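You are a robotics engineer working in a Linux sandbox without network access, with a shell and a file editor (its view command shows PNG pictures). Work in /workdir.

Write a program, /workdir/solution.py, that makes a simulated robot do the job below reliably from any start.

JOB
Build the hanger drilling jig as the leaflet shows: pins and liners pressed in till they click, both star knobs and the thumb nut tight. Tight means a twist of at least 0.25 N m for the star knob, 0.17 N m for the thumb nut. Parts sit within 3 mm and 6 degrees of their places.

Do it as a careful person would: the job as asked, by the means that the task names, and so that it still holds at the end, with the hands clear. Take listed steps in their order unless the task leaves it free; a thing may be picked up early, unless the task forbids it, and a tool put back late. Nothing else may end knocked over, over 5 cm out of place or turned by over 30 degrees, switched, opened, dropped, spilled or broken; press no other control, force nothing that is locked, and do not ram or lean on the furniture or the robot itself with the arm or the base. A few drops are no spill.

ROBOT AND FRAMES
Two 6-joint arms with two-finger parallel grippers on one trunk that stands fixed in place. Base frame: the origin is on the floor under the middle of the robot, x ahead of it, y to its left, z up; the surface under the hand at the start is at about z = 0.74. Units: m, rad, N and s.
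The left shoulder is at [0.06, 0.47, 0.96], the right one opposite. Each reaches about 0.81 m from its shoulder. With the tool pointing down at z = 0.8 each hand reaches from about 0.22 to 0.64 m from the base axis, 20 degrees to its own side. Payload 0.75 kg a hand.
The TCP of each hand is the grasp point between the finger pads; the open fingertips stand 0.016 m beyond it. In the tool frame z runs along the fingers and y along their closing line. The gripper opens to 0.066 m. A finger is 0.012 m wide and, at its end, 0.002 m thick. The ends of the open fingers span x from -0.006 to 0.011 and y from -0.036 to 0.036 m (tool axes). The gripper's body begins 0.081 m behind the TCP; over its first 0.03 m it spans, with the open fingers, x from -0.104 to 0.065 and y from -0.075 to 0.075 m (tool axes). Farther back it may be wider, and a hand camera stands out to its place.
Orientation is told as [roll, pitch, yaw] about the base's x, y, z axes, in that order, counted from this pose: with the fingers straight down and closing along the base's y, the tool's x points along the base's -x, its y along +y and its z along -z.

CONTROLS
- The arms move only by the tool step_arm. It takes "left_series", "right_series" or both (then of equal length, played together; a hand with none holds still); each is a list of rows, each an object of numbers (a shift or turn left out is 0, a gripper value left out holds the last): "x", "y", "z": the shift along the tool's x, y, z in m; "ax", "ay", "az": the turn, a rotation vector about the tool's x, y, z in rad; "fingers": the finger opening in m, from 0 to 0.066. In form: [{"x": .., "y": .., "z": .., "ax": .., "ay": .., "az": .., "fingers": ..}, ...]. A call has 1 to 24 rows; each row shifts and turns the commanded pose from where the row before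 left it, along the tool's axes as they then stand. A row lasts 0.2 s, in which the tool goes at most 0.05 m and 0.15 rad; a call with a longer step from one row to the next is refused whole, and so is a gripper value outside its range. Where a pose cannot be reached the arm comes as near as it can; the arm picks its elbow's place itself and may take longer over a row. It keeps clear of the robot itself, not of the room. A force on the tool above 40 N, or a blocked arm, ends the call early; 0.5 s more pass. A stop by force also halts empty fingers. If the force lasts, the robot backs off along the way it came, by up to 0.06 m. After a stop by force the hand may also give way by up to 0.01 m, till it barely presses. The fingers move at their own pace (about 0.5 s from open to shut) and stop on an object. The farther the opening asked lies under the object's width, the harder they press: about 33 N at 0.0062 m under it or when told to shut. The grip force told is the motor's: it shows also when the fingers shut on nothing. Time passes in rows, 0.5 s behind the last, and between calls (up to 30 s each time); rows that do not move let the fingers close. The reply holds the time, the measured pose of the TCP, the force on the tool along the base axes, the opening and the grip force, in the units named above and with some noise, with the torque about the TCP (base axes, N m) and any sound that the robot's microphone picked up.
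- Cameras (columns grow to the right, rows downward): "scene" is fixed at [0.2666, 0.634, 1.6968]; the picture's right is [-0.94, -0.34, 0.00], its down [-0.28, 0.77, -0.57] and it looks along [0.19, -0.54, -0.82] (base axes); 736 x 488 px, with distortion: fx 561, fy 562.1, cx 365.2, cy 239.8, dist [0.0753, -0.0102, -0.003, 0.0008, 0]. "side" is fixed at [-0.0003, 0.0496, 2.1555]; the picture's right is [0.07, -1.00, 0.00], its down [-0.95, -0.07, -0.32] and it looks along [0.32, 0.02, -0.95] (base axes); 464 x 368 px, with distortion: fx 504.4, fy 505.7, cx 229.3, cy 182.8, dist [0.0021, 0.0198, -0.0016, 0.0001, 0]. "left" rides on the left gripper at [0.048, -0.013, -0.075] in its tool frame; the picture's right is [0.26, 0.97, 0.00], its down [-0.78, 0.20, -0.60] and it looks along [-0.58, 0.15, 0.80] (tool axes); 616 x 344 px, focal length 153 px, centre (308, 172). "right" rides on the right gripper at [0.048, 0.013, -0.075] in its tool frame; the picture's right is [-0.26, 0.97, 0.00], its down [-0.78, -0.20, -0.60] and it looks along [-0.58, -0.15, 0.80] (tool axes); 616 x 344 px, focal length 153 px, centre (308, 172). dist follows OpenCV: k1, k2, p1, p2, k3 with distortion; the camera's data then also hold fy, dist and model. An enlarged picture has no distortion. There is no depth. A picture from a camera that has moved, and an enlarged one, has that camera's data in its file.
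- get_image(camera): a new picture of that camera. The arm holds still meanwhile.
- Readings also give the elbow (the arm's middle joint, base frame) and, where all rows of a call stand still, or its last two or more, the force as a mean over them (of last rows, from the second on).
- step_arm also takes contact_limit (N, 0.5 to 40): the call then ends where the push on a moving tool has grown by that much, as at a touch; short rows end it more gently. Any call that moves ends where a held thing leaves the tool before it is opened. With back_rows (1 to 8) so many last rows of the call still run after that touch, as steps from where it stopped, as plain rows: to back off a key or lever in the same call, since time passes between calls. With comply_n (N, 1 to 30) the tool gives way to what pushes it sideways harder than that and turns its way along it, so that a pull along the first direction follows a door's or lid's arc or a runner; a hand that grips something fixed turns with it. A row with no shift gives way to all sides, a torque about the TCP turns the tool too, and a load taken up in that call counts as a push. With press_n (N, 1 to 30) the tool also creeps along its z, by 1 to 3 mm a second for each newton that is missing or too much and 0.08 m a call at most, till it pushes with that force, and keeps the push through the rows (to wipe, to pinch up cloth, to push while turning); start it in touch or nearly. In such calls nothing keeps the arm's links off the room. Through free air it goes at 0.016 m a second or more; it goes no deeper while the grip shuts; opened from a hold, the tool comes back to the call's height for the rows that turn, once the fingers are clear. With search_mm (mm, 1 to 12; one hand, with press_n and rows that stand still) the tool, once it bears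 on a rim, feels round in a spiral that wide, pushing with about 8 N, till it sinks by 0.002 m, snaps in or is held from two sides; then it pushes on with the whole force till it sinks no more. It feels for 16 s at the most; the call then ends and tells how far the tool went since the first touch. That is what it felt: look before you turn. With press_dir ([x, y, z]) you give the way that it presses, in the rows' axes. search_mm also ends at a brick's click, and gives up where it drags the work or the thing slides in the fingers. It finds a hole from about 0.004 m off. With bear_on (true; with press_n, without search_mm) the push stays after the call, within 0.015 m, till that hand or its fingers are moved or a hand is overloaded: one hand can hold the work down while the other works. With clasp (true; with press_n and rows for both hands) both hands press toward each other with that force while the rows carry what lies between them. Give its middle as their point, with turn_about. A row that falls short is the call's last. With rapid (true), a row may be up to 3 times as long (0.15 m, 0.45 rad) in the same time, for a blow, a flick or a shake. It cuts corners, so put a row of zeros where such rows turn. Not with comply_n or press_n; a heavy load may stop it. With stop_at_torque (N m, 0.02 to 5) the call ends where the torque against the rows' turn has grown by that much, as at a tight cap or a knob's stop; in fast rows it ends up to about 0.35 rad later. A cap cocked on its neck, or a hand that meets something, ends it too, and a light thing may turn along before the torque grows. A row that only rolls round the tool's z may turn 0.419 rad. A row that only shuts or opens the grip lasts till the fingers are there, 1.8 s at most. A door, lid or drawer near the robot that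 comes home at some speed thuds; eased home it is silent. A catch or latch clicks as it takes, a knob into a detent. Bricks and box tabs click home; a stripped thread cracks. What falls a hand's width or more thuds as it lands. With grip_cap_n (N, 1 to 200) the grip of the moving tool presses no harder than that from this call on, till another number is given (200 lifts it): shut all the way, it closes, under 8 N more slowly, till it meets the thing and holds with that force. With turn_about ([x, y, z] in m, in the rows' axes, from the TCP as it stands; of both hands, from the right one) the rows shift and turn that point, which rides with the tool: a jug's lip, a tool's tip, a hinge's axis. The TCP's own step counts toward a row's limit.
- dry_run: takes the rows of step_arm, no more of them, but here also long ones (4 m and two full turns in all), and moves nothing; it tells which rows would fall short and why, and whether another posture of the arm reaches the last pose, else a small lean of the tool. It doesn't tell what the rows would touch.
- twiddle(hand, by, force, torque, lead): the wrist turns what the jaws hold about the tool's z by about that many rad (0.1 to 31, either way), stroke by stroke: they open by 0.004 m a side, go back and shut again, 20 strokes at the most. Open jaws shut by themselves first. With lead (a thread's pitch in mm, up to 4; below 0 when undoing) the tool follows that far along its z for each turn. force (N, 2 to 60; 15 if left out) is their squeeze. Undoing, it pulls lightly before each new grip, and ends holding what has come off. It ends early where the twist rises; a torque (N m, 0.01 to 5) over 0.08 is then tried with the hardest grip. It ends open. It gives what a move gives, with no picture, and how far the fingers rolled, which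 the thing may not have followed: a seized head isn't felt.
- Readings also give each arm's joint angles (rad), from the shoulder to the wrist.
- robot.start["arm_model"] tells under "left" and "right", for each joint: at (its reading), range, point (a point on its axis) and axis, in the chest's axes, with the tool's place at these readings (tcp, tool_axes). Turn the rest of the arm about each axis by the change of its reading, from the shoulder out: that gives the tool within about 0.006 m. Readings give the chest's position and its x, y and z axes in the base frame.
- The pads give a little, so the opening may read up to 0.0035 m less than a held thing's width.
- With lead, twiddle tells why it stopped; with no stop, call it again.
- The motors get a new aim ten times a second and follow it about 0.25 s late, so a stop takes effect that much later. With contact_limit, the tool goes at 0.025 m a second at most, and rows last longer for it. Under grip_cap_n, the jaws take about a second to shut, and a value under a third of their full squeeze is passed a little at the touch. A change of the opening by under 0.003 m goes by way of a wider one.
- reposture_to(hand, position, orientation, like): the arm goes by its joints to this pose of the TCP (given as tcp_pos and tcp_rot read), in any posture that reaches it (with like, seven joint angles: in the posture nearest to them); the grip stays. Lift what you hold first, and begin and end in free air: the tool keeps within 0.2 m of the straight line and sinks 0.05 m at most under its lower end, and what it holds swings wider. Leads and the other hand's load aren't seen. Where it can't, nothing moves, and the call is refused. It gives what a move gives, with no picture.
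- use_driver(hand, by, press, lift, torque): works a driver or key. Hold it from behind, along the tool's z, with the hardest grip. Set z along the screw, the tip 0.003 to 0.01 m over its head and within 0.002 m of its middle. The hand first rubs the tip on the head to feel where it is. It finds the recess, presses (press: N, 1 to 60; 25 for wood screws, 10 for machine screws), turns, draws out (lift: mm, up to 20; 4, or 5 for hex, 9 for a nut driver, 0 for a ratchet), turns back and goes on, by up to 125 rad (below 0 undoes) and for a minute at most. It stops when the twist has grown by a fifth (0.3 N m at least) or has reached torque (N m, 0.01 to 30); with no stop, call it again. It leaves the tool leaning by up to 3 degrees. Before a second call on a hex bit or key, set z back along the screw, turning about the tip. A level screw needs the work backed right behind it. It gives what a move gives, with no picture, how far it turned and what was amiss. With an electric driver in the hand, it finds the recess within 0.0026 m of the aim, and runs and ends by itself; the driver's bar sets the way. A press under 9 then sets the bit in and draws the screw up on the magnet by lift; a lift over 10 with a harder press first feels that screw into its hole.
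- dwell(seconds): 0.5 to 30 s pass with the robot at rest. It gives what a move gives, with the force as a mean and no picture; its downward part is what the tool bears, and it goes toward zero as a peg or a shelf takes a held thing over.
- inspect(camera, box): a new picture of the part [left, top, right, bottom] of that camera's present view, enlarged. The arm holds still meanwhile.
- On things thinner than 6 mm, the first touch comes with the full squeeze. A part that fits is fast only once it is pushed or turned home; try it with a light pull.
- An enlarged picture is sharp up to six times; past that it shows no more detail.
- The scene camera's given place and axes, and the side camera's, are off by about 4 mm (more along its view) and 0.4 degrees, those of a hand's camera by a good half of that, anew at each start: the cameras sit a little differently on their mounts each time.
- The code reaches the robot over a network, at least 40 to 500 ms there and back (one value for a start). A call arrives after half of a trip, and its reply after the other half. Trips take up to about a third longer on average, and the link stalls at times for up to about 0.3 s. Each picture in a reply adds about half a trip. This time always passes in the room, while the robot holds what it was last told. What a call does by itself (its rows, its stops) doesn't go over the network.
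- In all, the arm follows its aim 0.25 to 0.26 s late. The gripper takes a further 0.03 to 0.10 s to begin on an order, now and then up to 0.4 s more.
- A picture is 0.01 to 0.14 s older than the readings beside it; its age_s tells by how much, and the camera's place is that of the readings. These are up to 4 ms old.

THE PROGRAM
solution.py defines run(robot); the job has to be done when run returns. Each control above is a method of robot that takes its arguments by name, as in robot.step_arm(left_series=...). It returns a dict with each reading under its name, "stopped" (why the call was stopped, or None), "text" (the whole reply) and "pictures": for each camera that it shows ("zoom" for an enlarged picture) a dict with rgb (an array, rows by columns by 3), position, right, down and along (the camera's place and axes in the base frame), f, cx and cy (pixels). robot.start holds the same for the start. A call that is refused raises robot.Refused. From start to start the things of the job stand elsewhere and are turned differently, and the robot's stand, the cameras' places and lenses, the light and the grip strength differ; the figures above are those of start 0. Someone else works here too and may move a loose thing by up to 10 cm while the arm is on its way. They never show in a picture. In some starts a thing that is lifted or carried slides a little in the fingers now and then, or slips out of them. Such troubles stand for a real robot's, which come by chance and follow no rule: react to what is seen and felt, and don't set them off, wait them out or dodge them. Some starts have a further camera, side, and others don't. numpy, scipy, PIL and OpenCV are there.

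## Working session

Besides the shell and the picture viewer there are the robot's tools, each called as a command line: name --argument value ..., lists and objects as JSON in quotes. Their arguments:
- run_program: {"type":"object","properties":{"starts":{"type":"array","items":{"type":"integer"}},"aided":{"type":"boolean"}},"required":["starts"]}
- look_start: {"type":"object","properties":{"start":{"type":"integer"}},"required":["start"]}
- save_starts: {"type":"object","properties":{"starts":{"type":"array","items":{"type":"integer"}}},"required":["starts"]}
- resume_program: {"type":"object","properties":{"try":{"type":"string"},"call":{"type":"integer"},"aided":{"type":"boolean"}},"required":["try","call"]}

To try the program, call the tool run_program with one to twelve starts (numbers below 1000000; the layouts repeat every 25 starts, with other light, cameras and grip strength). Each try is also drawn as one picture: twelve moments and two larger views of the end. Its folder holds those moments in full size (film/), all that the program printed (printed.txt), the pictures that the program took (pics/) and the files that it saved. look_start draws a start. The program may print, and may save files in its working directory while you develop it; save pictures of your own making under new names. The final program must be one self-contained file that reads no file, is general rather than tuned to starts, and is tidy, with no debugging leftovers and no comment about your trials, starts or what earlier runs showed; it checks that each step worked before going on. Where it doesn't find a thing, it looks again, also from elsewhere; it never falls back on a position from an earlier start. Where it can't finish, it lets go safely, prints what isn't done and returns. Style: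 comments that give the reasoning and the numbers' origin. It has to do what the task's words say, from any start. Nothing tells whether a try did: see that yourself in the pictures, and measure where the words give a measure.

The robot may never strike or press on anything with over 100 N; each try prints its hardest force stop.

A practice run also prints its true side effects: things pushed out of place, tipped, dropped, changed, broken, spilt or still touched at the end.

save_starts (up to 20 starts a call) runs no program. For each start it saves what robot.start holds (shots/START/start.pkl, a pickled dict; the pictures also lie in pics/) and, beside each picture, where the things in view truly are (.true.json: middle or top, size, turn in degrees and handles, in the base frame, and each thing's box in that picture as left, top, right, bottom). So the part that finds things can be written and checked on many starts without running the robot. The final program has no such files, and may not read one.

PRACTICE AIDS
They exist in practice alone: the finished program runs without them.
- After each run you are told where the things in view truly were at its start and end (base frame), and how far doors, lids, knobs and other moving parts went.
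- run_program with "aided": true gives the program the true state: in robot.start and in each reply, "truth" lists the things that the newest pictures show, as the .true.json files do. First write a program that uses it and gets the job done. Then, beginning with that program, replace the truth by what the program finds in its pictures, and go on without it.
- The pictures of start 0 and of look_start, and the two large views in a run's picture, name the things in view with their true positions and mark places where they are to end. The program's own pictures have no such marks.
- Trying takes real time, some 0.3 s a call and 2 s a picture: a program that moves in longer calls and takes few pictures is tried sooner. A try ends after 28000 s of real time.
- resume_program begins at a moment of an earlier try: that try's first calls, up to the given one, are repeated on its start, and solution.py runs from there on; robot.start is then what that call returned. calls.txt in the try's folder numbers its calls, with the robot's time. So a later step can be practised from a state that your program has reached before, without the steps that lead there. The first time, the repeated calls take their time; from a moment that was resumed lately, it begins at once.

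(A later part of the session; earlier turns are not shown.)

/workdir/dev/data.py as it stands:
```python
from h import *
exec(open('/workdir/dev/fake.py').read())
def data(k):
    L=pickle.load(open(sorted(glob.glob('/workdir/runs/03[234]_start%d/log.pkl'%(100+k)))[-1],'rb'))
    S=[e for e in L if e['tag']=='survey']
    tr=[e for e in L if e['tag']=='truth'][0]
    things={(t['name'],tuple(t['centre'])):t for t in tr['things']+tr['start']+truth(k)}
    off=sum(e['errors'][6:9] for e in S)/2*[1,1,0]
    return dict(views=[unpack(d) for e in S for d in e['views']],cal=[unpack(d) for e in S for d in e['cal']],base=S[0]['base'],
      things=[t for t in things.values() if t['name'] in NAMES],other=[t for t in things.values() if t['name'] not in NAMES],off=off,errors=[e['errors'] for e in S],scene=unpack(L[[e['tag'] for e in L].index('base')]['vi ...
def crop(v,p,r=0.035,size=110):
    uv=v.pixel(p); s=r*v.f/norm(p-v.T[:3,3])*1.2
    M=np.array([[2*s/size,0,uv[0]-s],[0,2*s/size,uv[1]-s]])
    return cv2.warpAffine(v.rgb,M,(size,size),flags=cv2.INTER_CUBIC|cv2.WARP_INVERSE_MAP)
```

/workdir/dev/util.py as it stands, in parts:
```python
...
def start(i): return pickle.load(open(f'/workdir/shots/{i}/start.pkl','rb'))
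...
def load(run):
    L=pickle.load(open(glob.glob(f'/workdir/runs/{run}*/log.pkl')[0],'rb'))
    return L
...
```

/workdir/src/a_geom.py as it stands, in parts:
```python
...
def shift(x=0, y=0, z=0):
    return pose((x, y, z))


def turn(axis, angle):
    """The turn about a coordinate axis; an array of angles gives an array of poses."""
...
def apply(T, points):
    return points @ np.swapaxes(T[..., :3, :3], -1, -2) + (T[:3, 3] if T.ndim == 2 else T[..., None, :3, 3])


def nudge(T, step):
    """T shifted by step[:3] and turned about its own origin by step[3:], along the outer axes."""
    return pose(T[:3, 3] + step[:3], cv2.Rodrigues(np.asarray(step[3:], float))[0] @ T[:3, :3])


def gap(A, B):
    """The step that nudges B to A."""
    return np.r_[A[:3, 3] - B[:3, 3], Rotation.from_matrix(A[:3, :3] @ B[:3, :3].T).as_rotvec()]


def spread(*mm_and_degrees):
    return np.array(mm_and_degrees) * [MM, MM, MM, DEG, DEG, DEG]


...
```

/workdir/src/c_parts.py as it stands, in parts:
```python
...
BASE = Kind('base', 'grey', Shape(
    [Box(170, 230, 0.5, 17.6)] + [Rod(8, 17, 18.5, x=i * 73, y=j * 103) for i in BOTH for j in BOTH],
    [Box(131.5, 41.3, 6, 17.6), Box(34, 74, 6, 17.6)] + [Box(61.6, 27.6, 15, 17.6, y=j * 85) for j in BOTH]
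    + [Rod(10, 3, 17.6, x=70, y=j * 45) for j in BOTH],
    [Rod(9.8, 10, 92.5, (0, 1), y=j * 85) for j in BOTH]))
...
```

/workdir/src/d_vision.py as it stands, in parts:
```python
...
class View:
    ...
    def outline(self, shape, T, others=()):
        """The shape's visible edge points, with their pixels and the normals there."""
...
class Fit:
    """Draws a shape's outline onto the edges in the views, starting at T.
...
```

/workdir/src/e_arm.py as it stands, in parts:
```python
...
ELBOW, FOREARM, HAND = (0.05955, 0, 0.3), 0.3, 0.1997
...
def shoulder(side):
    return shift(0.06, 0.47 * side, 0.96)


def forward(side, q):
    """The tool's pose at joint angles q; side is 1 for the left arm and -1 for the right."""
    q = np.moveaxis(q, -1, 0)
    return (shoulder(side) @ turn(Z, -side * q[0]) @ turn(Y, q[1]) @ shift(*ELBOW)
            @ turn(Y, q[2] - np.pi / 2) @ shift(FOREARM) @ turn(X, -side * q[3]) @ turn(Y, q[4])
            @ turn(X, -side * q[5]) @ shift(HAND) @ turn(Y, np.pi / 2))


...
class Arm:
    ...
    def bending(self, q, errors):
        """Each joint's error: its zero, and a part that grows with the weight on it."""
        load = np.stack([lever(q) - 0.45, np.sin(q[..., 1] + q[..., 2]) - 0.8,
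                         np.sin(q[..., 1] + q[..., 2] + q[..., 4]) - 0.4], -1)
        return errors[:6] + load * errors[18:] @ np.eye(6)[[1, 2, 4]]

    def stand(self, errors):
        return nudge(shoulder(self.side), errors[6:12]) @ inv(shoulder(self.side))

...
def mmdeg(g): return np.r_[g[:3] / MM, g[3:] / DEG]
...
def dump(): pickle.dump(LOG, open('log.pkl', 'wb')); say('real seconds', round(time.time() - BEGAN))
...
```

```bash
cd /workdir; cat src/k_job.py dev/common.py dev/fake.py dev/x6.py dev/x10.py dev/build.py dev/h.py
```

```text
# ---------------------------------------------------------------- the job

MOST_TRIES = 10


class Job:
    def __init__(self, robot):
        self.robot = robot
        self.arms = [Arm(robot, name) for name in ('left', 'right')]
        self.parts, self.fixed, self.out = [], Relief(), None
        self.dice = np.random.default_rng(0)

    def set_up(self):
        for arm in self.arms:
            arm.swing(parked(arm))
        self.base = Part(BASE, find_base(self.robot))
        self.fixed.add(self.base.skin)
        for arm in self.arms:
            self.use(arm)
            calibrate(arm, self.base.T, self.fixed)

    # -- what stands where

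    def relief(self, *but):
        relief = Relief(self.fixed.heights)
        for part in self.parts:
            if part not in but and not part.lost and all(arm.part is not part for arm in self.arms):
                relief.add(part.skin)
        return relief

    def around(self, point, *but):
        """The shapes that may block the sight of something at the point."""
        return [(p.kind.shape, p.T) for p in [self.base, *self.parts]
                if p not in but and not p.lost and norm(p.middle - point) < p.kind.radius + 0.12]

    def loose(self, kind=None):
        return [p for p in self.parts if not p.place and not p.lost and kind in (None, p.kind)]

    def holder(self, place):
        return next(p for p in [self.base, *self.parts] if p.kind is place.holder)

    def goal(self, place):
        return self.holder(place).T @ place.T

    def sight_goal(self, view, place, part, T):
        """Where the place is by this picture, which shows the part at T."""
        holder = self.holder(place)
        others = self.around(T[:3, 3], holder, part) + [(part.kind.shape, T)]
        fit = Fit([view], holder.kind.shape, holder.T, spread(0.7, 0.7, 0.7, 0.15, 0.15, 0.25), others, (8, 4))
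        say('  holder', mmdeg(gap(fit.T @ place.T, holder.T @ place.T)), '%.2f' % fit.score, fit.count)  #DBG
        return (fit.T if fit.score > 0.5 else holder.T) @ place.T

    # -- carrying

    def use(self, arm):
        """Only one arm is over the table at a time."""
        if self.out not in (None, arm):
            travel(self.out, parked(self.out), self.relief())
        self.out = arm

    def close_in(self, arm, tool, opening):
        """Lines the open fingers up just over the part, and lowers them round it."""
        above = clear_over(tool, bulk(arm, opening), self.relief(), 10 * MM)
        arm.play([{'fingers': opening}] + arm.rows(arm.line(above, 12 * MM)))
        arm.settle(above, 2 * MM)
        if not arm.lower(shift(z=MM) @ tool):
            raise Mishap('the fingers came down on something')
        arm.settle(tool, 1.5 * MM)

    def pick(self, part, move):
        """Takes the part, unless a close look shows it too far from where the move was planned for."""
        arm, kind = move.arm, part.kind
        self.use(arm)
        opening = min(move.width + SLACK, FULL_OPENING)
        travel(arm, arm.joints(clear_over(move.tool, bulk(arm, opening), self.relief(), 35 * MM)), self.relief())
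        view = arm.look(part.middle, kind.radius + 15 * MM)
        fit = locate([view], kind.shape, [part.T], spread(5, 5, 0.4, 0.15, 0.15, 5), 12 * MM, 2 * MM, self.around(part.middle, part))
        say('pick', kind.name, arm.name, 'lean', round(np.arcsin(-move.tool[2, 0]) / DEG), 'q', arm.q, 'seen', mmdeg(gap(fit.T, part.T)), '%.2f' % fit.score)  #DBG
        note('pick', kind=kind.name, view=pack(view), T=fit.T, was=part.T)  #DBG
        if fit.score < 0.4:
            part.lost = True
            raise Mishap(f'the {kind.name} is not where it was')
        tool, part.T = fit.T @ inv(part.T) @ move.tool, fit.T
        if not np.isfinite(hand_cost(arm, (shift(z=MM) @ tool)[None], np.array([move.width - 2 * MM]), self.relief(part), HOVER)[0]):
            return False
        self.close_in(arm, tool, opening)
        arm.grip(0)
        say('  gripped', round(arm.opening / MM, 1), arm.reply[arm.name + '_grip_force'], 'off', mmdeg(gap(arm.hand, tool)))  #DBG
        # The pads give up to 3.5 mm.
        if not -4.5 * MM < arm.opening - move.width < 3 * MM:
            part.lost = True
            arm.grip(opening)
            raise Mishap(f'the fingers missed the {kind.name}')
        # The fingers centre the part between them; along them it stays where it was.
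        x, _, z = (inv(arm.hand) @ tool)[:3, 3]
        arm.part, arm.held = part, shift(x, 0, z) @ inv(tool) @ part.T
        arm.glide(clear_over(arm.hand, bulk(arm), self.relief(), 30 * MM), 15 * MM)
        return True

    def look_at_held(self, arm):
        """Finds out how the part sits in the fingers by now.

        One picture tells little about distance, so a slide is believed only if it fits clearly better.
        """
        kind = arm.part.kind
        view = arm.look(apply(arm.hand @ arm.held, kind.middle), max(kind.radius, 40 * MM))
        hand = arm.hand_at(view.q)
        was, axes = hand @ arm.held, hand[:3, [0, 2, 1]]
        fit = Fit([view], kind.shape, was, spread(0.8, 0.7, 0.5, 0.7, 1, 1.2), axes=axes)
        swivels = [hand @ pose(PAD) @ turn(Y, a * DEG) @ pose(-PAD) @ arm.held for a in range(-24, 25, 6)]
        slid = locate([view], kind.shape, swivels, spread(3, 3, 0.7, 1.5, 2, 5), 10 * MM, 1.25 * MM, most=4, axes=axes)
        say('  held', mmdeg(gap(inv(hand) @ fit.T, arm.held)), '%.2f' % fit.score, fit.count, 'or', mmdeg(gap(inv(hand) @ slid.T, arm.held)), '%.2f' % slid.score, 'opening', round(arm.opening / MM, 1))  #DBG
        note('held', kind=kind.name, view=pack(view), T=fit.T, slid=slid.T, was=was)  #DBG
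        arm.held = inv(hand) @ (slid if slid.score > max(fit.score + 0.06, 0.45) else fit).T
        return view

    def bring(self, arm, target, height, turning=0):
        """Carries the part over the target, turned the way that suits the arm best, and looks at it there."""
        kind, relief = arm.part.kind, self.relief()
        twins = kind.twins if kind.ways else np.vstack([turn(Z, a * DEG) @ kind.twins for a in (0, 5, 10)])
        # It does no harm if the fingertips land a little before the part does.
        costs = lambda twins: hand_cost(arm, shift(z=3 * MM) @ target @ twins @ inv(arm.held), np.full(len(twins), arm.opening), relief, height, turning)
        cost = costs(twins)
        for _ in range(3):
            say('  place cost %.1f' % cost.min())  #DBG
            if not np.isfinite(cost.min()):
                break
            best = cost.argmin()
            travel(arm, arm.joints(arm.tool(target @ twins[best], height)), relief)
            view = self.look_at_held(arm)
            cost = costs(twins)
            if cost[best] < cost.min() + 3:
                return twins[best], view
        raise Mishap(f'the {kind.name} sits badly in the fingers')

    def let_go(self, arm, width=0):
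        """Takes the push off, opens the fingers and rises clear."""
        opening = min(max(arm.opening, width) + 1.5 * MM + SLACK, FULL_OPENING)
        above = clear_over(arm.hand, bulk(arm, opening), self.relief(), 35 * MM)
        arm.play(arm.rows([arm.aim(arm.q, 0 * arm.q)] * 2) + [{'fingers': float(opening)}] + arm.rows(arm.line(above, 15 * MM)))

    def lay_down(self, arm, target):
        target = target @ self.bring(arm, target, 10 * MM)[0]
        arm.glide(arm.tool(target, -MM), 5 * MM)
        show(arm, target, 'laid')  #DBG
        arm.part.T, arm.part = shift(*arm.off(target)[:2]) @ target, None
        self.let_go(arm)

    def get_rid(self, arm):
        """Lays the held part down wherever the hand can."""
        kind, relief = arm.part.kind, self.relief()
        stops = free_poses(kind, range(len(kind.rests)), relief, self.spots(kind))
        stops = (stops[:, None] @ kind.twins).reshape(-1, 4, 4)
        cost = hand_cost(arm, stops @ inv(arm.held), np.full(len(stops), arm.opening), relief, HOVER)
        self.lay_down(arm, stops[(cost + 4 * (np.abs(stops[:, 2, 2]) < 0.9) + 2 * self.dice.random(len(cost))).argmin()])

    # -- installing

    def install(self, arm, place):
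        part, kind = arm.part, place.kind
        twin, view = self.bring(arm, self.goal(place), place.depth + 8 * MM, STROKE * (kind in SCREWED))
        misses = []
        for each in self.arms:
            each.clicked = False
        for attempt in range(3):
            goal = self.sight_goal(view, place, part, arm.hand_at(view.q) @ arm.held) @ twin
            tool = arm.tool(goal)
            if kind in SCREWED:
                room = turning_room(arm, kind, tool, goal[:3, 3], self.relief())
                say('  room', np.array(room) / DEG)  #DBG
                if start_thread(arm, goal, place.depth, room):
                    break
            elif enter(arm, goal, place.depth, misses) and drive_home(arm, goal, 1 + attempt / 4):
                break
            arm.glide(shift(z=place.depth + 8 * MM - arm.off(goal)[2]) @ arm.hand, 8 * MM)
            view = self.look_at_held(arm)
        else:
            raise Mishap(f'the {kind.name} would not go in')
        part.T, part.place, arm.part = self.goal(place), place, None
        if kind in SCREWED:
            self.tighten(arm, part, tool, goal[:3, 3], place.depth, room)
        else:
            self.let_go(arm)
            self.check(arm, part, kind not in PRESSED or arm.clicked)

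    def tighten(self, arm, part, tool, point, rise, room):
        try:
            tight = run_down(arm, part.kind, tool, point, rise, room)
        finally:
            self.let_go(arm, part.kind.grips[0][1] * MM)
        self.check(arm, part, tight)

    def finish(self, part):
        """Presses or screws home a part that stands in its place."""
        kind, relief = part.kind, self.relief(part)
        if kind in PRESSED:
            cost, tool, arm = min(((*tamping(arm, part, relief), arm) for arm in self.arms), key=lambda t: t[0] + 2 * (t[2] is not self.out))
        else:
            costs, tools = grasp_costs(self.arms, kind, self.goal(part.place)[None], relief, HOVER, STROKE)
            best = np.unravel_index((costs + self.dice.random(costs.shape)).argmin(), costs.shape)
            cost, tool, arm = costs[best], tools[best], self.arms[best[1]]
        if not np.isfinite(cost):
            raise Stuck(f'no way was found to get at the {kind.name}')
        self.use(arm)
        travel(arm, arm.joints(shift(z=HOVER) @ tool), self.relief())
        off = self.look_at_placed(arm, part)
        tool, rise = shift(*off[:2]) @ tool, np.clip(off[2], 0, part.place.depth)
        if kind in PRESSED:
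            tamp(arm, kind, tool)
            part.mishaps += 1
            # One that bears the whole push again and again without a click is home already, if it looks so.
            self.check(arm, part, any(each.clicked for each in self.arms) or part.mishaps > 3)
        else:
            point = shift(*off[:2]) @ self.goal(part.place)
            tool = about(tool, point[:3, 3], wrap(off[5], STROKE / 2) * (kind is KNOB))
            self.close_in(arm, shift(z=rise) @ tool, kind.grips[0][1] * MM + 13 * MM)
            self.tighten(arm, part, tool, point[:3, 3], rise, turning_room(arm, kind, tool, point[:3, 3], relief))

    def look_at_placed(self, arm, part):
        """Looks where the part has come to rest; gives its offset from its place."""
        kind, place = part.kind, part.place
        view = arm.look(part.middle, max(kind.radius + 10 * MM, 50 * MM))
        T = self.sight_goal(view, place, part, part.T)
        starts = [shift(z=height * MM) @ T @ turn(Z, a * DEG) for height in (0, 2.6, 5.5, 9)
                  for a in (range(0, 72, 12) if kind is KNOB else [0])]
        fit = locate([view], kind.shape, starts, spread(0.5, 0.5, 2, 1, 1, 5 if kind is KNOB else 1), 0, MM,
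                     self.around(part.middle, part), most=6)
        say('  CHECK', mmdeg(gap(fit.T, T)), '%.2f' % fit.score, fit.count)  #DBG
        note('check', kind=kind.name, view=pack(view), T=fit.T, was=T)  #DBG
        truly(arm, kind, T)  #DBG
        if fit.score < 0.3:
            part.place, part.lost = None, True
            raise Mishap(f'the {kind.name} is not seen in its place')
        part.T = fit.T
        return gap(fit.T, T)

    def check(self, arm, part, fast):
        """The part is home if it is fast, as far as that was felt or heard, and is seen to be down."""
        kind, off = part.kind, self.look_at_placed(arm, part)
        part.home = fast and off[2] < (1.7 if kind in (RISER, KEEPER) else 3) * MM and norm(off[3:5]) < 4 * DEG
        if part.home:
            # The plate has some play on its studs, and the later parts go by the plate.
            part.T = nudge(self.goal(part.place), off * [1, 1, 0, 0, 0, 1] * (kind is PLATE))
        elif kind not in (*PRESSED, *SCREWED):
            part.place = None
            raise Mishap(f'the {kind.name} is not down in its place')

    # -- the order of work

    def plan(self, part, place=None):
        handicap = [2 * (arm is not self.out) for arm in self.arms]
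        # After a mishap the costs are shaken, so that the same grasp is not tried again and again.
        handicap = np.array(handicap)[:, None] + 2 * part.mishaps * self.dice.random((2, len(grasps(part.kind)[0])))
        return plan(self.arms, part, place and (self.goal(place), place.depth), self.relief(part), self.spots(part.kind), handicap)

    def in_the_way(self, part, place):
        """A loose part that lies on this part, or on the base once that is to be covered."""
        under = Relief()
        under.add(part.skin)
        if place and place.kind in (STRIP, RISER, PLATE):
            under.add(self.base.skin)
        for other in self.loose():
            if other is not part and under.heights[under.cells(other.middle)] > TABLE and other.middle[2] > part.middle[2] - 0.03:
                return other

    def next_move(self, places):
        """The part to move next, the move, and the place if that move brings it there."""
        parts = sorted(self.loose(places[0].kind), key=lambda p: p.middle[1])
        # Of two, the left one goes to the left place.
        pairs = [(parts[-1], places[-1]), (parts[0], places[0])]
        for part, place in pairs:
            if other := self.in_the_way(part, place):
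                part, place = other, other.kind is part.kind and place or None
            if move := self.plan(part, place):
                return part, move, place if move.last else None
        # Room is made by laying a neighbour aside.
        for other in sorted(self.loose(), key=lambda p: norm(p.middle - part.middle))[:4]:
            if other is not part and (move := self.plan(other)):
                return other, move, None
        raise Stuck(f'no way was found to grasp the {part.kind.name}')

    def work_on(self, places):
        for part in self.parts:
            if part.place and not part.home:
                return self.finish(part)
        part, move, place = self.next_move(places)
        say('move', part.kind.name, move.arm.name, 'cost %.1f' % move.cost, move.last, move.target[:3, 3] * 1e3)  #DBG
        try:
            if self.pick(part, move):
                self.install(move.arm, place) if place else self.lay_down(move.arm, move.target)
        except Mishap:
            part.mishaps += 1
            raise

    def recover(self):
        """Leaves the hand empty and clear of things, and finds what has gone astray."""
        arm = self.out
        arm.glide(clear_over(arm.hand, bulk(arm), self.relief(), 15 * MM))
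        if arm.part:
            self.get_rid(arm)
        self.find()

    def build(self):
        troubled = False
        for step in STEPS:
            for tries in itertools.count():
                places = [place for place in step if not any(p.place is place and p.home for p in self.parts)]
                if not places:
                    break
                if tries > MOST_TRIES:
                    raise Stuck(f'too many tries with the {step[0].kind.name}')
                try:
                    if troubled:
                        self.recover()
                    troubled = False
                    self.work_on(places)
                except Mishap as mishap:
                    print(f'Trying again: {mishap}.')
                    troubled = True
def aided_parts(job):
    things = {(t['name'], tuple(t['centre'])): t for t in job.robot.start['truth']}
    off = sum(a.errors[6:9] for a in job.arms) / 2 * [1, 1, 0]
    job.parts = [Part(NAMES[t['name']], shift(*off) @ true_pose(t)) for t in things.values() if t['name'] in NAMES]
    job.fixed.add(apply(shift(y=-.23) @ job.base.T, RACK.skin))
    job.fixed.heights[int((job.base.T[0, 3] + .2 - .1) / .002):] = 1.0
    job.spots = lambda kind: grid(np.arange(.31, .45, .045), np.arange(-.15, .16, .05), [TABLE]).reshape(-1, 3)
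    def find():
        for p in job.parts:
            if p.lost:
                job.robot.get_image(camera='scene')
                c = [shift(*off) @ true_pose(t) for t in job.robot.last['truth'] if NAMES.get(t['name']) is p.kind]
                p.T = max(c, key=lambda T: min([norm(T[:3, 3] - o.T[:3, 3]) for o in job.parts if o is not p and o.kind is p.kind] or [0])); p.lost = False
                say('refound', p.kind.name, p.T[:3, 3] * 1e3, p.T[2, 2])
    job.find = find
SKIP_PRESS = lambda kind, goal: False
def truly(arm, kind, goal, fresh=False):
    if fresh: arm.robot.get_image(camera=arm.name)
    th = [t for t in arm.robot.last.get('truth', []) if NAMES.get(t['name']) is kind]
    if th:
        t = min(th, key=lambda t: norm(np.array(t['centre']) - goal[:3, 3])); say('   truth', t['centre'], t['yaw'], t['tilt'])
class Spy:
    def __init__(self, robot): self.robot, self.start, self.Refused, self.last = robot, robot.start, robot.Refused, {}
    def __getattr__(self, name):
        def call(**kw):
            r = getattr(self.robot, name)(**kw)
            if r.get('truth'): self.last = r
            return r
        return call
CACHE = {2: ([526.7, 58.9, -0.1],
  [-6.8,-2.3,2.4,35.7,40.,50.5,15.6,-7.9,-1.,2.3,-1.,0.8,0.9,-0.7,-2.9,2.3,-2.9,-0.3,4.3,0.7,2.],
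  [-22.7,0.,-4.9,71.3,-22.3,25.3,0.1,-13.2,0.3,0.8,1.5,-2.7,1.4,-0.6,0.9,2.3,0.,0.3,0.7,1.1,4.3])}
def fast_set_up(job, n):
    (x, y, yaw), *errors = CACHE[n]
    job.base = Part(BASE, shift(x * MM, y * MM, TABLE) @ turn(Z, yaw * DEG))
    job.fixed.add(job.base.skin)
    for arm, e in zip(job.arms, errors):
        arm.errors = np.array(e) * 1e-3
        arm.swing(parked(arm))
def resumed(job, n):
    robot = job.robot
    for arm in job.arms: arm.errors = np.array(CACHE[n][1 + (arm.side < 0)]) * 1e-3
    x, y, yaw = CACHE[n][0]
    job.base = Part(BASE, shift(x * MM, y * MM, TABLE) @ turn(Z, yaw * DEG)); job.fixed.add(job.base.skin)
    for arm in job.arms:
        if arm.hand[2, 3] < 1.0:
            arm.glide(shift(z=.06) @ arm.hand)
        arm.swing(parked(arm))
    robot.start = dict(robot.start); robot.start['truth'] = robot.get_image(camera='scene')['truth']
    aided_parts(job)
    for place in sum(STEPS, []):
        if place.kind is PIN and len([p for p in job.parts if p.kind is PIN]) < 2 and all(norm(p.T[:3, 3] - job.goal(place)[:3, 3]) > .01 for p in job.parts): job.parts.append(Part(PIN, job.goal(place)))
        for p in job.loose(place.kind):
            if norm(p.T[:3, 3] - job.goal(place)[:3, 3]) < 7 * MM: p.T, p.place, p.home = job.goal(place), place, True; say('placed', p.kind.name)
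NAMES = {'stop pin': PIN, 'thick washer': WASHER, 'brass liner': LINER, 'drill bushing': BUSHING, 'thumb nut': NUT,
         'star knob': KNOB, 'keeper bar': KEEPER, 'riser block': RISER, 'backing strip': STRIP, 'guide plate': PLATE}
def true_pose(t, yaw=None):
    k = NAMES[t['name']]
    yaw = t['yaw'] + 90 * (k.ways == 2) - 90 * (k.ways == 5) if yaw is None else yaw
    return pose(t['centre']) @ turn(Z, yaw * DEG) @ turn(Y, t['tilt'] * DEG) @ shift(*-k.middle)
SKIP_PRESS = lambda kind, goal: kind is LINER and goal[0, 3] < .52
MOST_TRIES = 4
def run(robot):
    spy = Spy(robot)
    spy.start = dict(spy.start); spy.start['pictures'] = {n: robot.get_image(camera=n)['pictures'][n] for n in ('left', 'right')}
    job = Job(spy)
    try:
        resumed(job, 2); job.build()
    finally:
        dump()
def run(robot):
    spy = Spy(robot); job = Job(spy); things = {}
    def keep():
        for t in spy.last.get('truth', []): things[(t['name'], tuple(t['centre']))] = t
    try:
        for arm in job.arms: arm.swing(parked(arm))
        job.base = Part(BASE, find_base(spy)); job.fixed.add(job.base.skin); keep()
        for arm in job.arms:
            job.use(arm)
            cal = calibrate(arm, job.base.T, job.fixed)
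            views = survey(arm, job.fixed)
            note('survey', arm=arm.name, errors=arm.errors, base=job.base.T, views=[pack(v) for v in views], cal=[pack(v) for v in cal])
        note('truth', things=list(things.values()), start=robot.start['truth'])
    finally:
        dump()
import sys,glob,re
def text(extra=(),debug=True,upto='z'):
    s=''.join(open(f).read() for f in sorted(glob.glob('/workdir/src/[a-y]_*.py')) if f.split('/')[-1][0]<=upto)
    s+=''.join('\n'+open(f).read() for f in extra)
    if not debug:
        s=re.sub(r'(?ms)^[ ]*#DBG\{\n.*?^[ ]*#DBG\}\n','',s)
        s=''.join(l for l in s.splitlines(True) if '#DBG' not in l)
    return s
if __name__=='__main__':
    a=sys.argv[1:]
    s=text([x for x in a if x!='final'],'final' not in a)
    compile(s,'solution.py','exec'); open('/workdir/solution.py','w').write(s); print(len(s.splitlines()),'lines')
import sys; sys.path.insert(0,'/workdir/dev')
from util import truth,start,load,pic,sheet,ortho
import build,glob,os,json
exec(compile(build.text(),'SRC','exec'))
np.set_printoptions(precision=2,suppress=True,linewidth=200)
def draw(view,shape,T,others=(),img=None,col=(255,0,255),k=1):
    img=cv2.resize(view.rgb,None,fx=k,fy=k,interpolation=cv2.INTER_CUBIC) if img is None else img
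    for u,v in (view.outline(shape,T,others)[1]+.5)*k-.5:
        img[int(round(v)),int(round(u))]=col
        if k>1: img[int(round(v))+1,int(round(u))]=col; img[int(round(v)),int(round(u))+1]=col
    return img
def mmdeg(g): return np.r_[g[:3]/MM,g[3:]/DEG]
```

View /workdir/start0/pics/000_scene.png

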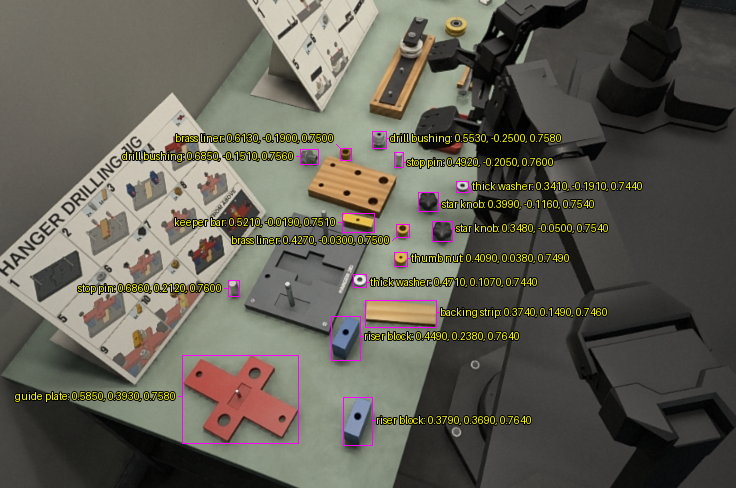

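```bash
cd /workdir; cat dev/util.py; ls runs | tail -30; ls shots | head -30; cat dev/t_washer.py
```

```text
import json,glob,pickle,numpy as np,cv2
from PIL import Image
def truth(i):
    seen={}
    for f in glob.glob(f'/workdir/shots/{i}/pics/*.true.json'):
        for t in json.load(open(f))['things']:
            seen[(t['name'],tuple(t['centre']))]=t
    return list(seen.values())
def start(i): return pickle.load(open(f'/workdir/shots/{i}/start.pkl','rb'))
def project(p,X):
    R=np.array([p['right'],p['down'],p['along']]); c=(np.asarray(X)-np.array(p['position']))@R.T
    x=c[...,0]/c[...,2]; y=c[...,1]/c[...,2]
    if 'dist' in p:
        k1,k2,p1,p2,k3=p['dist']; r2=x*x+y*y; g=1+k1*r2+k2*r2*r2+k3*r2**3
        x,y=x*g+2*p1*x*y+p2*(r2+2*x*x), y*g+p1*(r2+2*y*y)+2*p2*x*y
    return np.stack([p['f']*x+p['cx'],p.get('fy',p['f'])*y+p['cy']],-1)
def ortho(p,z=0.75,x0=0.15,x1=0.85,y0=-0.55,y1=0.55,res=0.002):
    xs=np.arange(x1,x0,-res); ys=np.arange(y1,y0,-res)
    X=np.stack(np.broadcast_arrays(xs[:,None],ys[None,:],z),-1)
    uv=project(p,X).astype(np.float32)
    return cv2.remap(p['rgb'],uv[...,0],uv[...,1],cv2.INTER_LINEAR)
def load(run):
    L=pickle.load(open(glob.glob(f'/workdir/runs/{run}*/log.pkl')[0],'rb'))
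    return L
def pic(e): return list(e['pictures'].values())[0]
def sheet(ims,cols,name,scale=1):
    h=max(i.shape[0] for i in ims); w=max(i.shape[1] for i in ims)
    rows=(len(ims)+cols-1)//cols
    W=np.zeros((rows*h,cols*w,3),np.uint8)
    for k,i in enumerate(ims): W[(k//cols)*h:(k//cols)*h+i.shape[0],(k%cols)*w:(k%cols)*w+i.shape[1]]=i
    if scale!=1: W=cv2.resize(W,None,fx=scale,fy=scale,interpolation=cv2.INTER_AREA if scale<1 else cv2.INTER_CUBIC)
    Image.fromarray(W).save('/workdir/pics/'+name+'.png')
def ray(p,uv):
    return np.array(p['along'])+np.array(p['right'])*(uv[0]-p['cx'])/p['f']+np.array(p['down'])*(uv[1]-p['cy'])/p['f']
def back(p,uv,z):
    d=ray(p,uv); o=np.array(p['position']); return o+d*(z-o[2])/d[2]
def tri(p1,u1,p2,u2):
    A=np.zeros((3,3)); b=np.zeros(3)
    for p,u in((p1,u1),(p2,u2)):
        d=ray(p,u); d/=np.linalg.norm(d); M=np.eye(3)-np.outer(d,d); A+=M; b+=M@np.array(p['position'])
    return np.linalg.solve(A,b)
022_start2
023_start2
024_start2
025_start2
026_start2
027_start2
028_start2
029_start2
030_start2
031_start2
032_start103
033_start100
033_start101
033_start104
033_start105
033_start106
033_start107
033_start108
033_start109
033_start111
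033_start112
033_start113
033_start115
034_start102
034_start110
034_start114
034_start116
034_start117
034_start118
034_start119
0
1
10
11
12
13
14
15
16
17
18
19
2
3
4
5
6
7
8
9
from h import *
import time
exec(open('/workdir/dev/fake.py').read()); exec(open('/workdir/dev/common.py').read())
class R: pass
r=R(); r.start=start(2); r.start['truth']=truth(2); r.start.setdefault('stopped',None); r.start.setdefault('text','')
job=Job(r)
Arm.swing=lambda *a,**k:None
fast_set_up(job,2); aided_parts(job)
for step in STEPS:
    for place in step:
        part=sorted(job.loose(place.kind),key=lambda p:p.middle[1])[0]
        t=time.time(); m=job.plan(part,place)
        print(place.kind.name, m and (m.arm.name, round(m.cost,1), m.last, round(np.arcsin(-m.tool[2,0])/DEG)), round(time.time()-t,1))
        part.T,part.place=job.goal(place),place
        if part.kind is PLATE and len(sys.argv)>1: part.T=nudge(part.T,spread(.1,-.3,1.3,-.5,-.5,.1))
```

```bash
cd /workdir/dev; cat > t_cal.py <<'E'
from data import *
out={}
for k in range(20):
    d=data(k)
    for a in (0,1):
        S=[]
        for j,v in enumerate(d['cal'][8*a:8*a+8]+d['views'][10*a:10*a+10]):
            if len(v.outline(BASE.shape,d['base'])[0])<(12 if j<8 else 500): continue
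            f=Fit([v],BASE.shape,d['base'],spread(10,10,10,2,2,2),reaches=(12,6,4))
            f=Fit([v],BASE.shape,f.T,spread(30,30,30,6,6,6),reaches=(4,))
            S.append((j,v.q,inv(v.T)@f.T,f.weight,f.score,v.T,f.T))
        out[k,a]=dict(S=S,base=d['base'],errors=d['errors'][a])
        if k in (11,2,8,15):
            print(k,a,d['errors'][a]*1e3)
            for s in S: print('   ',s[0],s[1],mmdeg(gap(s[6],d['base'])),'%.2f'%s[4])
pickle.dump(out,open('cal.pkl','wb'))
E
python3 t_cal.py 2>&1 | head -70
```

```text
2 0 [-9.9  -4.2   3.46 37.2  40.44 47.   11.76  8.11 -1.59  2.    1.53  1.2  -1.4   2.06  0.77  3.6   2.91 -0.58  3.41  2.99 -3.13]
    0 [0.7  0.22 1.59 0.   0.87 0.  ] [ 0.14  0.2  -0.14 -0.06  0.05 -0.05] 0.85
    1 [ 0.76 -0.3   2.17 -0.08  0.53  0.02] [ 0.08  0.69  0.26  0.13 -0.03  0.02] 0.84
    2 [ 1.12  0.43  1.45 -0.68  1.04  1.41] [ 0.01 -0.24  0.08 -0.04 -0.02  0.05] 0.85
    3 [ 0.84  0.73  0.85 -0.21  1.45  1.31] [-0.17 -0.27  0.22  0.04  0.07  0.11] 0.82
    4 [ 0.74  0.72  0.87 -0.04  1.5  -0.02] [ 0.04 -0.25 -0.27 -0.08 -0.12  0.  ] 0.79
    5 [ 0.64  0.72  0.9   0.13  1.41 -1.36] [-0.28  0.19 -0.05 -0.02  0.12  0.03] 0.81
    6 [ 0.39  0.46  1.5   0.62  0.95 -1.48] [-0.08 -0.31  0.08  0.07  0.06 -0.08] 0.81
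    7 [ 0.75  0.25  2.11  1.21 -0.06 -1.26] [ 0.24  0.08 -0.19 -0.02 -0.1  -0.05] 0.81
    10 [ 0.65  0.37  1.18 -0.12  1.41  0.34] [-0.51 -0.13  0.02 -0.03  0.13 -0.02] 0.82
    16 [ 0.11 -0.57  2.37  0.18  0.57 -0.63] [ 0.27 -0.3  -0.5   0.04 -0.15 -0.05] 0.80
2 1 [-20.93  -0.97  -1.84  71.47 -23.21  26.28  -4.35   5.14   0.14   1.69   2.2   -2.53  -0.76  -1.85  -1.23  -4.19  -3.51   0.43  -2.91   5.23   3.56]
    0 [ 0.87  0.63  0.92  0.    1.12 -0.  ] [ 0.12  0.03  0.02 -0.08  0.06 -0.03] 0.83
    1 [ 0.88  0.07  1.78 -0.07  0.63 -0.04] [ 0.21 -0.1   0.03 -0.01  0.04 -0.06] 0.85
    2 [ 0.58  0.78  0.83  0.49  1.28 -1.24] [-0.39  0.07 -0.06 -0.02 -0.04  0.04] 0.84
    3 [ 0.8   0.76  0.86  0.09  1.51 -1.36] [ 0.12 -0.16  0.04 -0.05 -0.1   0.03] 0.85
    4 [ 0.88  0.74  0.87 -0.07  1.56 -0.04] [ 0.08  0.2   0.1   0.01  0.07 -0.  ] 0.84
    5 [ 0.97  0.75  0.84 -0.24  1.51  1.28] [-0.29 -0.12  0.1  -0.03  0.11  0.01] 0.85
    6 [ 1.17  0.79  0.87 -0.64  1.21  1.18] [ 0.18  0.15 -0.26  0.09 -0.1   0.11] 0.85
    7 [ 0.88  0.54  1.62 -0.02  0.23 -0.08] [-0.03 -0.05 -0.09  0.09 -0.06 -0.06] 0.83
    11 [ 0.62  0.41  1.16 -0.15  1.48  0.32] [ 0.41 -0.12 -0.23  0.06 -0.04  0.01] 0.83
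    17 [ 0.05 -0.51  2.34  0.22  0.63 -0.73] [ 0.09 -0.94 -0.36  0.    0.03 -0.08] 0.83
8 0 [ 20.86   3.55  -5.05 -76.33 -27.08  16.42   5.6   -0.05  -3.36   1.87  -2.26  -2.52   1.54  -0.63   1.55  -0.82   5.59  -0.09   7.53  -3.96  -0.89]
    0 [ 0.76  0.37  1.37 -0.    0.95  0.01] [-0.11 -0.4  -0.01 -0.12  0.06 -0.07] 0.81
    1 [ 0.74 -0.16  2.03  0.1   0.6  -0.03] [-0.11  0.64  0.08 -0.01  0.08 -0.01] 0.82
    2 [ 1.08  0.55  1.24 -0.53  1.14  1.33] [ 0.09 -1.19  0.67 -0.14 -0.09 -0.01] 0.83
    3 [ 0.83  0.72  0.86 -0.09  1.52  1.31] [-0.34  0.08  0.31  0.16  0.1  -0.02] 0.82
    4 [ 0.75  0.73  0.85  0.08  1.57 -0.01] [ 0.08  0.01 -0.06 -0.   -0.02 -0.06] 0.80
    5 [ 0.65  0.73  0.87  0.25  1.52 -1.34] [-0.11 -0.09 -0.28 -0.11  0.01 -0.03] 0.80
    6 [ 0.42  0.61  1.24  0.7   1.11 -1.36] [-0.4  -0.14 -0.69  0.04  0.06 -0.05] 0.80
    7 [ 0.74  0.35  1.94  0.09  0.11 -0.02] [ 1.27  1.05  0.03  0.2  -0.18  0.32] 0.77
    10 [0.58 0.38 1.16 0.   1.48 0.33] [-0.15  0.63 -0.17  0.18  0.04 -0.02] 0.83
    16 [ 0.01 -0.55  2.33  0.37  0.67 -0.7 ] [ 0.41 -0.26 -1.34  0.01 -0.05 -0.12] 0.77
8 1 [ 10.98  11.96  -8.09 -21.   -33.15  -5.7    3.67   0.16  -0.02  -1.89  -5.45   1.33  -1.51  -0.71   2.18   0.19   1.8   -0.     1.07   1.02   1.21]
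    0 [0.81 0.49 1.17 0.   1.03 0.01] [ 0.01 -0.13 -0.08 -0.05  0.08 -0.  ] 0.85
    1 [ 0.8  -0.06  1.93  0.03  0.6   0.01] [-0.02 -0.06  0.13 -0.01  0.01  0.02] 0.87
    2 [ 0.48  0.67  1.03  0.6   1.21 -1.26] [-0.12  0.09 -0.17 -0.   -0.02 -0.02] 0.86
    3 [ 0.71  0.72  0.86  0.19  1.51 -1.32] [-0.16  0.13 -0.05  0.06  0.01  0.02] 0.84
    4 [0.8  0.71 0.86 0.03 1.57 0.01] [ 0.02 -0.2   0.32 -0.05  0.08 -0.02] 0.86
    5 [ 0.89  0.72  0.86 -0.14  1.52  1.34] [ 0.05 -0.    0.15 -0.04  0.1   0.01] 0.85
    6 [ 1.11  0.71  1.01 -0.56  1.19  1.28] [-0.07  0.22  0.    0.13 -0.05  0.09] 0.85
    7 [0.8  0.43 1.8  0.03 0.16 0.  ] [ 0.22 -0.06 -0.17  0.   -0.15 -0.07] 0.83
    9 [ 0.55  0.37  1.19 -0.22  1.23  0.36] [ 0.35 -0.4  -0.12 -0.06  0.06  0.01] 0.87
    11 [ 0.6   0.37  1.19 -0.05  1.48  0.37] [ 0.65 -0.11 -0.25  0.05  0.05  0.01] 0.84
    17 [ 0.01 -0.56  2.36  0.33  0.66 -0.7 ] [-0.29 -0.23  0.15  0.09  0.    0.09] 0.83
11 0 [  0.85  -7.28 -10.43   8.95  44.33  30.88   5.5   14.22  -1.94   3.45  11.34  -0.14   3.12   0.67  -2.53   2.54  -2.68  -0.44   0.57  -2.15  -1.86]
    0 [ 0.7   0.2   1.61 -0.    0.86  0.01] [ 0.64 -0.29 -0.11 -0.04 -0.02 -0.06] 0.79
    1 [ 0.75 -0.28  2.15 -0.06  0.54  0.05] [-0.48  1.17  0.44  0.17 -0.   -0.  ] 0.75
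    2 [ 1.1   0.45  1.42 -0.65  1.05  1.42] [ 0.46  0.01  0.19 -0.02 -0.14  0.05] 0.78
    3 [ 0.82  0.77  0.79 -0.18  1.48  1.32] [-0.6  -0.69  0.25 -0.07  0.12  0.04] 0.76
    4 [ 0.73  0.77  0.77 -0.01  1.54 -0.  ] [ 0.18  0.02 -0.34 -0.11 -0.11 -0.08] 0.74
    5 [ 0.63  0.76  0.82  0.15  1.46 -1.33] [-0.35  0.02 -0.35  0.12  0.05 -0.09] 0.76
    6 [ 0.38  0.46  1.5   0.65  0.95 -1.46] [-0.22  0.08  0.24  0.1   0.08  0.05] 0.73
    7 [ 0.74  0.25  2.11  1.53 -0.08 -1.54] [ 0.27  0.06 -0.2  -0.1  -0.03  0.14] 0.73
    10 [ 0.64  0.42  1.11 -0.09  1.43  0.36] [-1.54 -0.12  0.41  0.03  0.3  -0.  ] 0.76
    16 [ 0.12 -0.53  2.35  0.18  0.56 -0.56] [ 2.15 -0.69  1.54 -0.09 -0.32 -0.  ] 0.73
11 1 [ -5.53   7.86 -10.9   -2.31 -15.23 -31.23 -10.33  14.4    1.76  -1.85   5.24  -0.67  -5.54  -0.07   4.59  -1.71  -0.15  -0.39 -10.69   4.53   3.7 ]
    0 [ 0.88  0.64  0.91 -0.    1.13  0.  ] [ 0.76  0.16  0.13 -0.01 -0.03 -0.05] 0.84
    1 [ 0.85  0.03  1.83  0.02  0.6  -0.01] [ 0.14 -0.47  0.18 -0.07  0.05 -0.05] 0.86
    2 [ 0.55  0.73  0.91  0.58  1.24 -1.23] [-0.33  0.39  0.16  0.1  -0.08  0.17] 0.85
    3 [ 0.77  0.73  0.9   0.17  1.48 -1.33] [ 0.48 -0.7  -0.4  -0.18 -0.13  0.06] 0.85
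    4 [ 0.85  0.71  0.91 -0.    1.54 -0.  ] [ 0.02  0.59 -0.03  0.05  0.11 -0.03] 0.86
    5 [ 0.94  0.72  0.9  -0.17  1.48  1.32] [-0.14 -0.13  0.43  0.01  0.14 -0.14] 0.85
    6 [ 1.15  0.75  0.93 -0.57  1.18  1.24] [-0.16 -0.22 -0.86 -0.1  -0.14  0.17] 0.85
    7 [ 0.85  0.53  1.64  0.13  0.21 -0.13] [-0.67  0.25  0.08  0.18  0.02 -0.07] 0.84
    11 [ 0.58  0.37  1.19 -0.08  1.47  0.35] [ 0.14  0.51 -0.8   0.24  0.28  0.04] 0.83
    17 [-0.05 -0.52  2.34  0.4   0.64 -0.81] [ 3.69 -3.19  1.42 -0.07 -0.13 -0.23] 0.80
15 0 [  6.59  -4.17  -6.27 -13.54 -19.37 -59.91  -8.7    4.77  -1.69  -2.71   7.74  -0.79   0.21  -0.06  -0.52  -1.14   3.56   0.42   0.53   0.19  -0.41]
    0 [0.83 0.45 1.24 0.   0.99 0.  ] [-0.03 -0.28 -0.3  -0.12  0.06 -0.1 ] 0.77
    1 [ 0.82 -0.04  1.9   0.01  0.6   0.06] [0.   0.08 0.13 0.03 0.05 0.01] 0.80
```

```bash
cd /workdir/dev; cat > t_cal2.py <<'E'
from h import *
out=pickle.load(open('cal.pkl','rb'))
class R: pass
r=R(); r.start=start(2); r.start.setdefault('stopped',None); r.start.setdefault('text','')
arms=[Arm(r,'left'),Arm(r,'right')]
def fw(side,q,L):
    q=np.moveaxis(q,-1,0)
    return (shoulder(side) @ turn(Z, -side * q[0]) @ shift(L[0],L[1],0)@turn(X,L[2])@ turn(Y, q[1]) @ shift(*(np.array(ELBOW)+[0,0,L[3]]))@turn(X,L[4])@turn(Z,L[5])
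            @ turn(Y, q[2] - np.pi / 2) @ shift(FOREARM+L[6],0,L[7])@turn(Z,L[8]) @ turn(X, -side * q[3]) @turn(Z,L[9])@ turn(Y, q[4])@turn(Z,L[10])
            @ turn(X, -side * q[5]) @ shift(HAND) @ turn(Y, np.pi / 2))
def torques(side,q):
    # rough gravity torques of a mass on the hand
    P=lambda q: apply(forward(side,q),np.array([[0,0,-.11]]))[...,0,2]
    return np.stack([(P(q+1e-5*e)-P(q))/1e-5 for e in np.eye(6)],-1)
TERMS={'none':[]}
for i in range(6):
    TERMS['gain%d'%i]=[('q',i,lambda q,t,i=i:q[:,i]-q[:,i].mean(),.02)]
    TERMS['harm%d'%i]=[('q',i,lambda q,t,i=i:np.sin(q[:,i]),.02),('q',i,lambda q,t,i=i:np.cos(q[:,i]),.02)]
for i in (1,2,3,4):
    TERMS['torq%d'%i]=[('q',i,lambda q,t,i=i:t[:,i]/.1,.02)]
    TERMS['sign%d'%i]=[('q',i,lambda q,t,i=i:np.tanh(t[:,i]/.005),.01)]
for i in range(11): TERMS['link%d'%i]=[('L',i,None,.005 if i in (0,1,3,6,7) else .01)]
TERMS['focal']=[('f',0,None,.02)]
TERMS['scale']=[('s',0,None,.02)]
def solve(k,a,terms,only=None):
    arm=arms[a]; D=out[k,a]; S=[s for s in D['S'] if s[4]>.5]
    q=np.array([s[1] for s in S]); seen=np.array([s[2] for s in S]); t=torques(arm.side,q)
    W=np.array([inv(np.linalg.cholesky(inv(s[3])+np.diag(spread(.3,.3,.3,.1,.1,.1)**2))) for s in S])
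    n=len(arm.DOUBT)
    def mis(x):
        e=x[:n]*arm.DOUBT; qq=q+arm.bending(q,e); L=np.zeros(11); sn=seen.copy()
        for (ty,i,fn,sg),v in zip(terms,x[n:]):
            if ty=='q': qq[:,i]+=fn(q,t)*v*sg
            if ty=='L': L[i]=v*sg
            if ty=='f': sn[:,:3,3]*=1+v*sg
        T=arm.stand(e)@fw(arm.side,qq,L)@nudge(arm.seat,e[12:18])@sn
        return np.r_[(W@np.c_[(T-D['base'])[:,:3,3],Rotation.from_matrix((T@inv(D['base']))[:,:3,:3]).as_rotvec()][...,None]).ravel(),x]
    r=least_squares(mis,np.r_[D['errors']/arm.DOUBT,np.zeros(len(terms))])
    return 2*r.cost,r.x[n:]*[t[3] for t in terms],r.x[:n]*arm.DOUBT
if __name__=='__main__':
  keys=[(k,a) for k in (0,1,3,8,11,15,17,12) for a in (0,1)]
  for name,terms in TERMS.items():
    if name=='scale': continue
    R_=[solve(k,a,terms) for k,a in keys]; c=np.array([r[0] for r in R_])
    print('%-7s %5.1f'%(name,c.mean()),np.round(c).astype(int),flush=True)
E
timeout 550 python3 t_cal2.py
```

```text
none     55.2 [ 36  36  26  24  49  29  96  19 105 128  27 152  69  35  32  21]
gain0    53.9 [ 34  32  26  24  48  28  96  19 103 121  27 152  68  35  31  19]
harm0    51.0 [ 34  31  26  24  48  26  86  17 102  99  26 145  68  35  30  19]
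gain1    54.9 [ 36  34  26  24  49  29  96  19 104 128  27 152  68  35  32  21]
harm1    54.1 [ 35  33  26  22  48  28  95  19 103 124  26 150  68  35  32  21]
gain2    54.8 [ 35  36  26  23  49  29  95  19 105 127  26 152  68  35  32  21]
harm2    53.3 [ 35  33  25  23  46  29  94  19 104 113  26 150  68  35  31  21]
gain3    54.2 [ 36  34  26  23  49  28  96  19 100 122  26 152  69  35  31  21]
harm3    53.2 [ 36  34  25  23  49  28  96  19  92 121  26 151  68  35  31  19]
gain4    54.7 [ 34  35  26  24  48  27  95  19 103 128  27 152  69  35  32  21]
harm4    53.8 [ 32  35  26  23  45  27  94  19 103 125  27 152  68  34  32  20]
gain5    54.6 [ 36  34  26  24  49  29  96  19 103 127  26 152  68  33  32  21]
harm5    54.1 [ 35  33  26  24  49  28  96  19 101 125  26 150  67  33  32  21]
torq1    54.6 [ 36  36  26  24  48  29  94  19 104 124  26 151  69  35  32  21]
sign1    55.2 [ 36  36  26  24  49  29  96  19 105 128  27 152  69  35  32  21]
torq2    54.8 [ 36  35  26  24  48  29  96  19 105 124  26 152  68  35  31  21]
sign2    55.2 [ 36  36  26  24  49  29  96  19 105 128  27 152  69  35  32  21]
torq3    54.3 [ 36  34  26  23  49  28  96  19 100 123  26 152  69  35  31  21]
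sign3    54.6 [ 35  34  26  24  48  28  96  19 105 126  26 152  68  33  32  21]
torq4    54.8 [ 36  35  26  23  49  28  96  19 103 128  27 152  69  34  32  21]
sign4    52.5 [ 36  35  25  24  48  28  96  19  98 113  26 151  58  32  30  21]
link0    54.4 [ 34  32  26  24  49  28  96  19 104 123  26 152  69  35  31  21]
link1    52.4 [ 35  33  25  24  46  28  85  19 103 125  26 134  69  35  29  21]
link2    48.0 [ 30  36  25  21  48  27  63  19  99 125  27 100  67  35  32  16]
link3    54.3 [ 36  34  26  24  49  28  92  19 101 125  26 151  69  35  32  21]
link4    49.3 [ 28  35  26  24  47  25  79  19  91 122  26 117  68  35  30  16]
link5    52.4 [ 36  33  25  22  49  27  85  19 104 126  26 134  67  35  31  20]
link6    54.0 [ 35  34  25  24  46  28  96  19 104 120  27 151  69  35  31  21]
link7    54.7 [ 34  36  26  24  48  28  96  19 104 128  26 152  69  34  32  21]
link8    53.1 [ 29  34  25  24  48  28  94  19  98 126  26 145  69  35  31  17]
link9    49.8 [ 27  35  26  22  49  26  74  19  95 128  26 120  69  35  31  15]
link10   46.3 [ 28  35  26  22  48  24  55  19  94 128  27  89  67  35  29  15]
focal    54.4 [ 35  33  26  24  48  28  93  18 102 128  26 152  69  35  32  21]
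```

```bash
cd /workdir; for k in 111 102 108 112; do d=$(ls -d runs/03[234]_start$k); echo $d; ls $d/pics | head -3; python3 - <<E
import json,glob
fs=sorted(glob.glob('$d/pics/*.json'))
fs=[f for f in fs if 'true' not in f]
for f in fs[:4]+fs[5:7]:
    j=json.load(open(f)); print(f.split('/')[-1],{k:v for k,v in j.items() if k not in('right','down','along','position')})
E
done
```

```text
runs/033_start111
000_left.json
000_left.png
000_right.json
000_left.json {'f': 153.4, 'cx': 308.0, 'cy': 172.0, 'age_s': 0.103}
000_right.json {'f': 153.4, 'cx': 308.0, 'cy': 172.0, 'age_s': 0.097}
000_scene.json {'f': 656.4, 'cx': 365.2, 'cy': 239.8, 'fy': 657.6, 'dist': [0.0753, -0.0102, -0.003, 0.0008, 0], 'model': 'radial', 'age_s': 0.127}
000_side.json {'f': 504.4, 'cx': 229.3, 'cy': 182.8, 'fy': 505.7, 'dist': [0.0021, 0.0198, -0.0016, 0.0001, 0], 'model': 'radial', 'age_s': 0.128}
006_zoom.json {'f': 369.1, 'cx': 267.1, 'cy': 413.8, 'age_s': 0.105}
008_zoom.json {'f': 443.6, 'cx': 286.3, 'cy': 442.3, 'age_s': 0.106}
runs/034_start102
000_left.json
000_left.png
000_right.json
000_left.json {'f': 153.4, 'cx': 308.0, 'cy': 172.0, 'age_s': 0.04}
000_right.json {'f': 153.4, 'cx': 308.0, 'cy': 172.0, 'age_s': 0.028}
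000_scene.json {'f': 539.1, 'cx': 365.2, 'cy': 239.8, 'fy': 540.1, 'dist': [0.0753, -0.0102, -0.003, 0.0008, 0], 'model': 'radial', 'age_s': 0.051}
000_side.json {'f': 419.0, 'cx': 229.3, 'cy': 182.8, 'fy': 420.1, 'dist': [0.0021, 0.0198, -0.0016, 0.0001, 0], 'model': 'radial', 'age_s': 0.067}
006_zoom.json {'f': 369.1, 'cx': 267.1, 'cy': 413.8, 'age_s': 0.016}
008_zoom.json {'f': 439.6, 'cx': 283.6, 'cy': 444.2, 'age_s': 0.036}
runs/033_start108
000_left.json
000_left.png
000_right.json
000_left.json {'f': 153.4, 'cx': 308.0, 'cy': 172.0, 'age_s': 0.027}
000_right.json {'f': 153.4, 'cx': 308.0, 'cy': 172.0, 'age_s': 0.023}
000_scene.json {'f': 581.6, 'cx': 365.2, 'cy': 239.8, 'fy': 582.7, 'dist': [0.0753, -0.0102, -0.003, 0.0008, 0], 'model': 'radial', 'age_s': 0.035}
000_side.json {'f': 438.6, 'cx': 229.3, 'cy': 182.8, 'fy': 439.7, 'dist': [0.0021, 0.0198, -0.0016, 0.0001, 0], 'model': 'radial', 'age_s': 0.034}
006_zoom.json {'f': 369.1, 'cx': 269.5, 'cy': 413.8, 'age_s': 0.042}
009_zoom.json {'f': 455.0, 'cx': 279.8, 'cy': 444.8, 'age_s': 0.032}
runs/033_start112
000_left.json
000_left.png
000_right.json
000_left.json {'f': 153.4, 'cx': 308.0, 'cy': 172.0, 'age_s': 0.044}
000_right.json {'f': 153.4, 'cx': 308.0, 'cy': 172.0, 'age_s': 0.035}
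000_scene.json {'f': 656.4, 'cx': 365.2, 'cy': 239.8, 'fy': 657.6, 'dist': [0.0753, -0.0102, -0.003, 0.0008, 0], 'model': 'radial', 'age_s': 0.043}
000_side.json {'f': 364.1, 'cx': 229.3, 'cy': 182.8, 'fy': 365.0, 'dist': [0.0021, 0.0198, -0.0016, 0.0001, 0], 'model': 'radial', 'age_s': 0.025}
006_zoom.json {'f': 373.6, 'cx': 270.3, 'cy': 418.8, 'age_s': 0.046}
008_zoom.json {'f': 463.0, 'cx': 292.9, 'cy': 449.6, 'age_s': 0.041}
```

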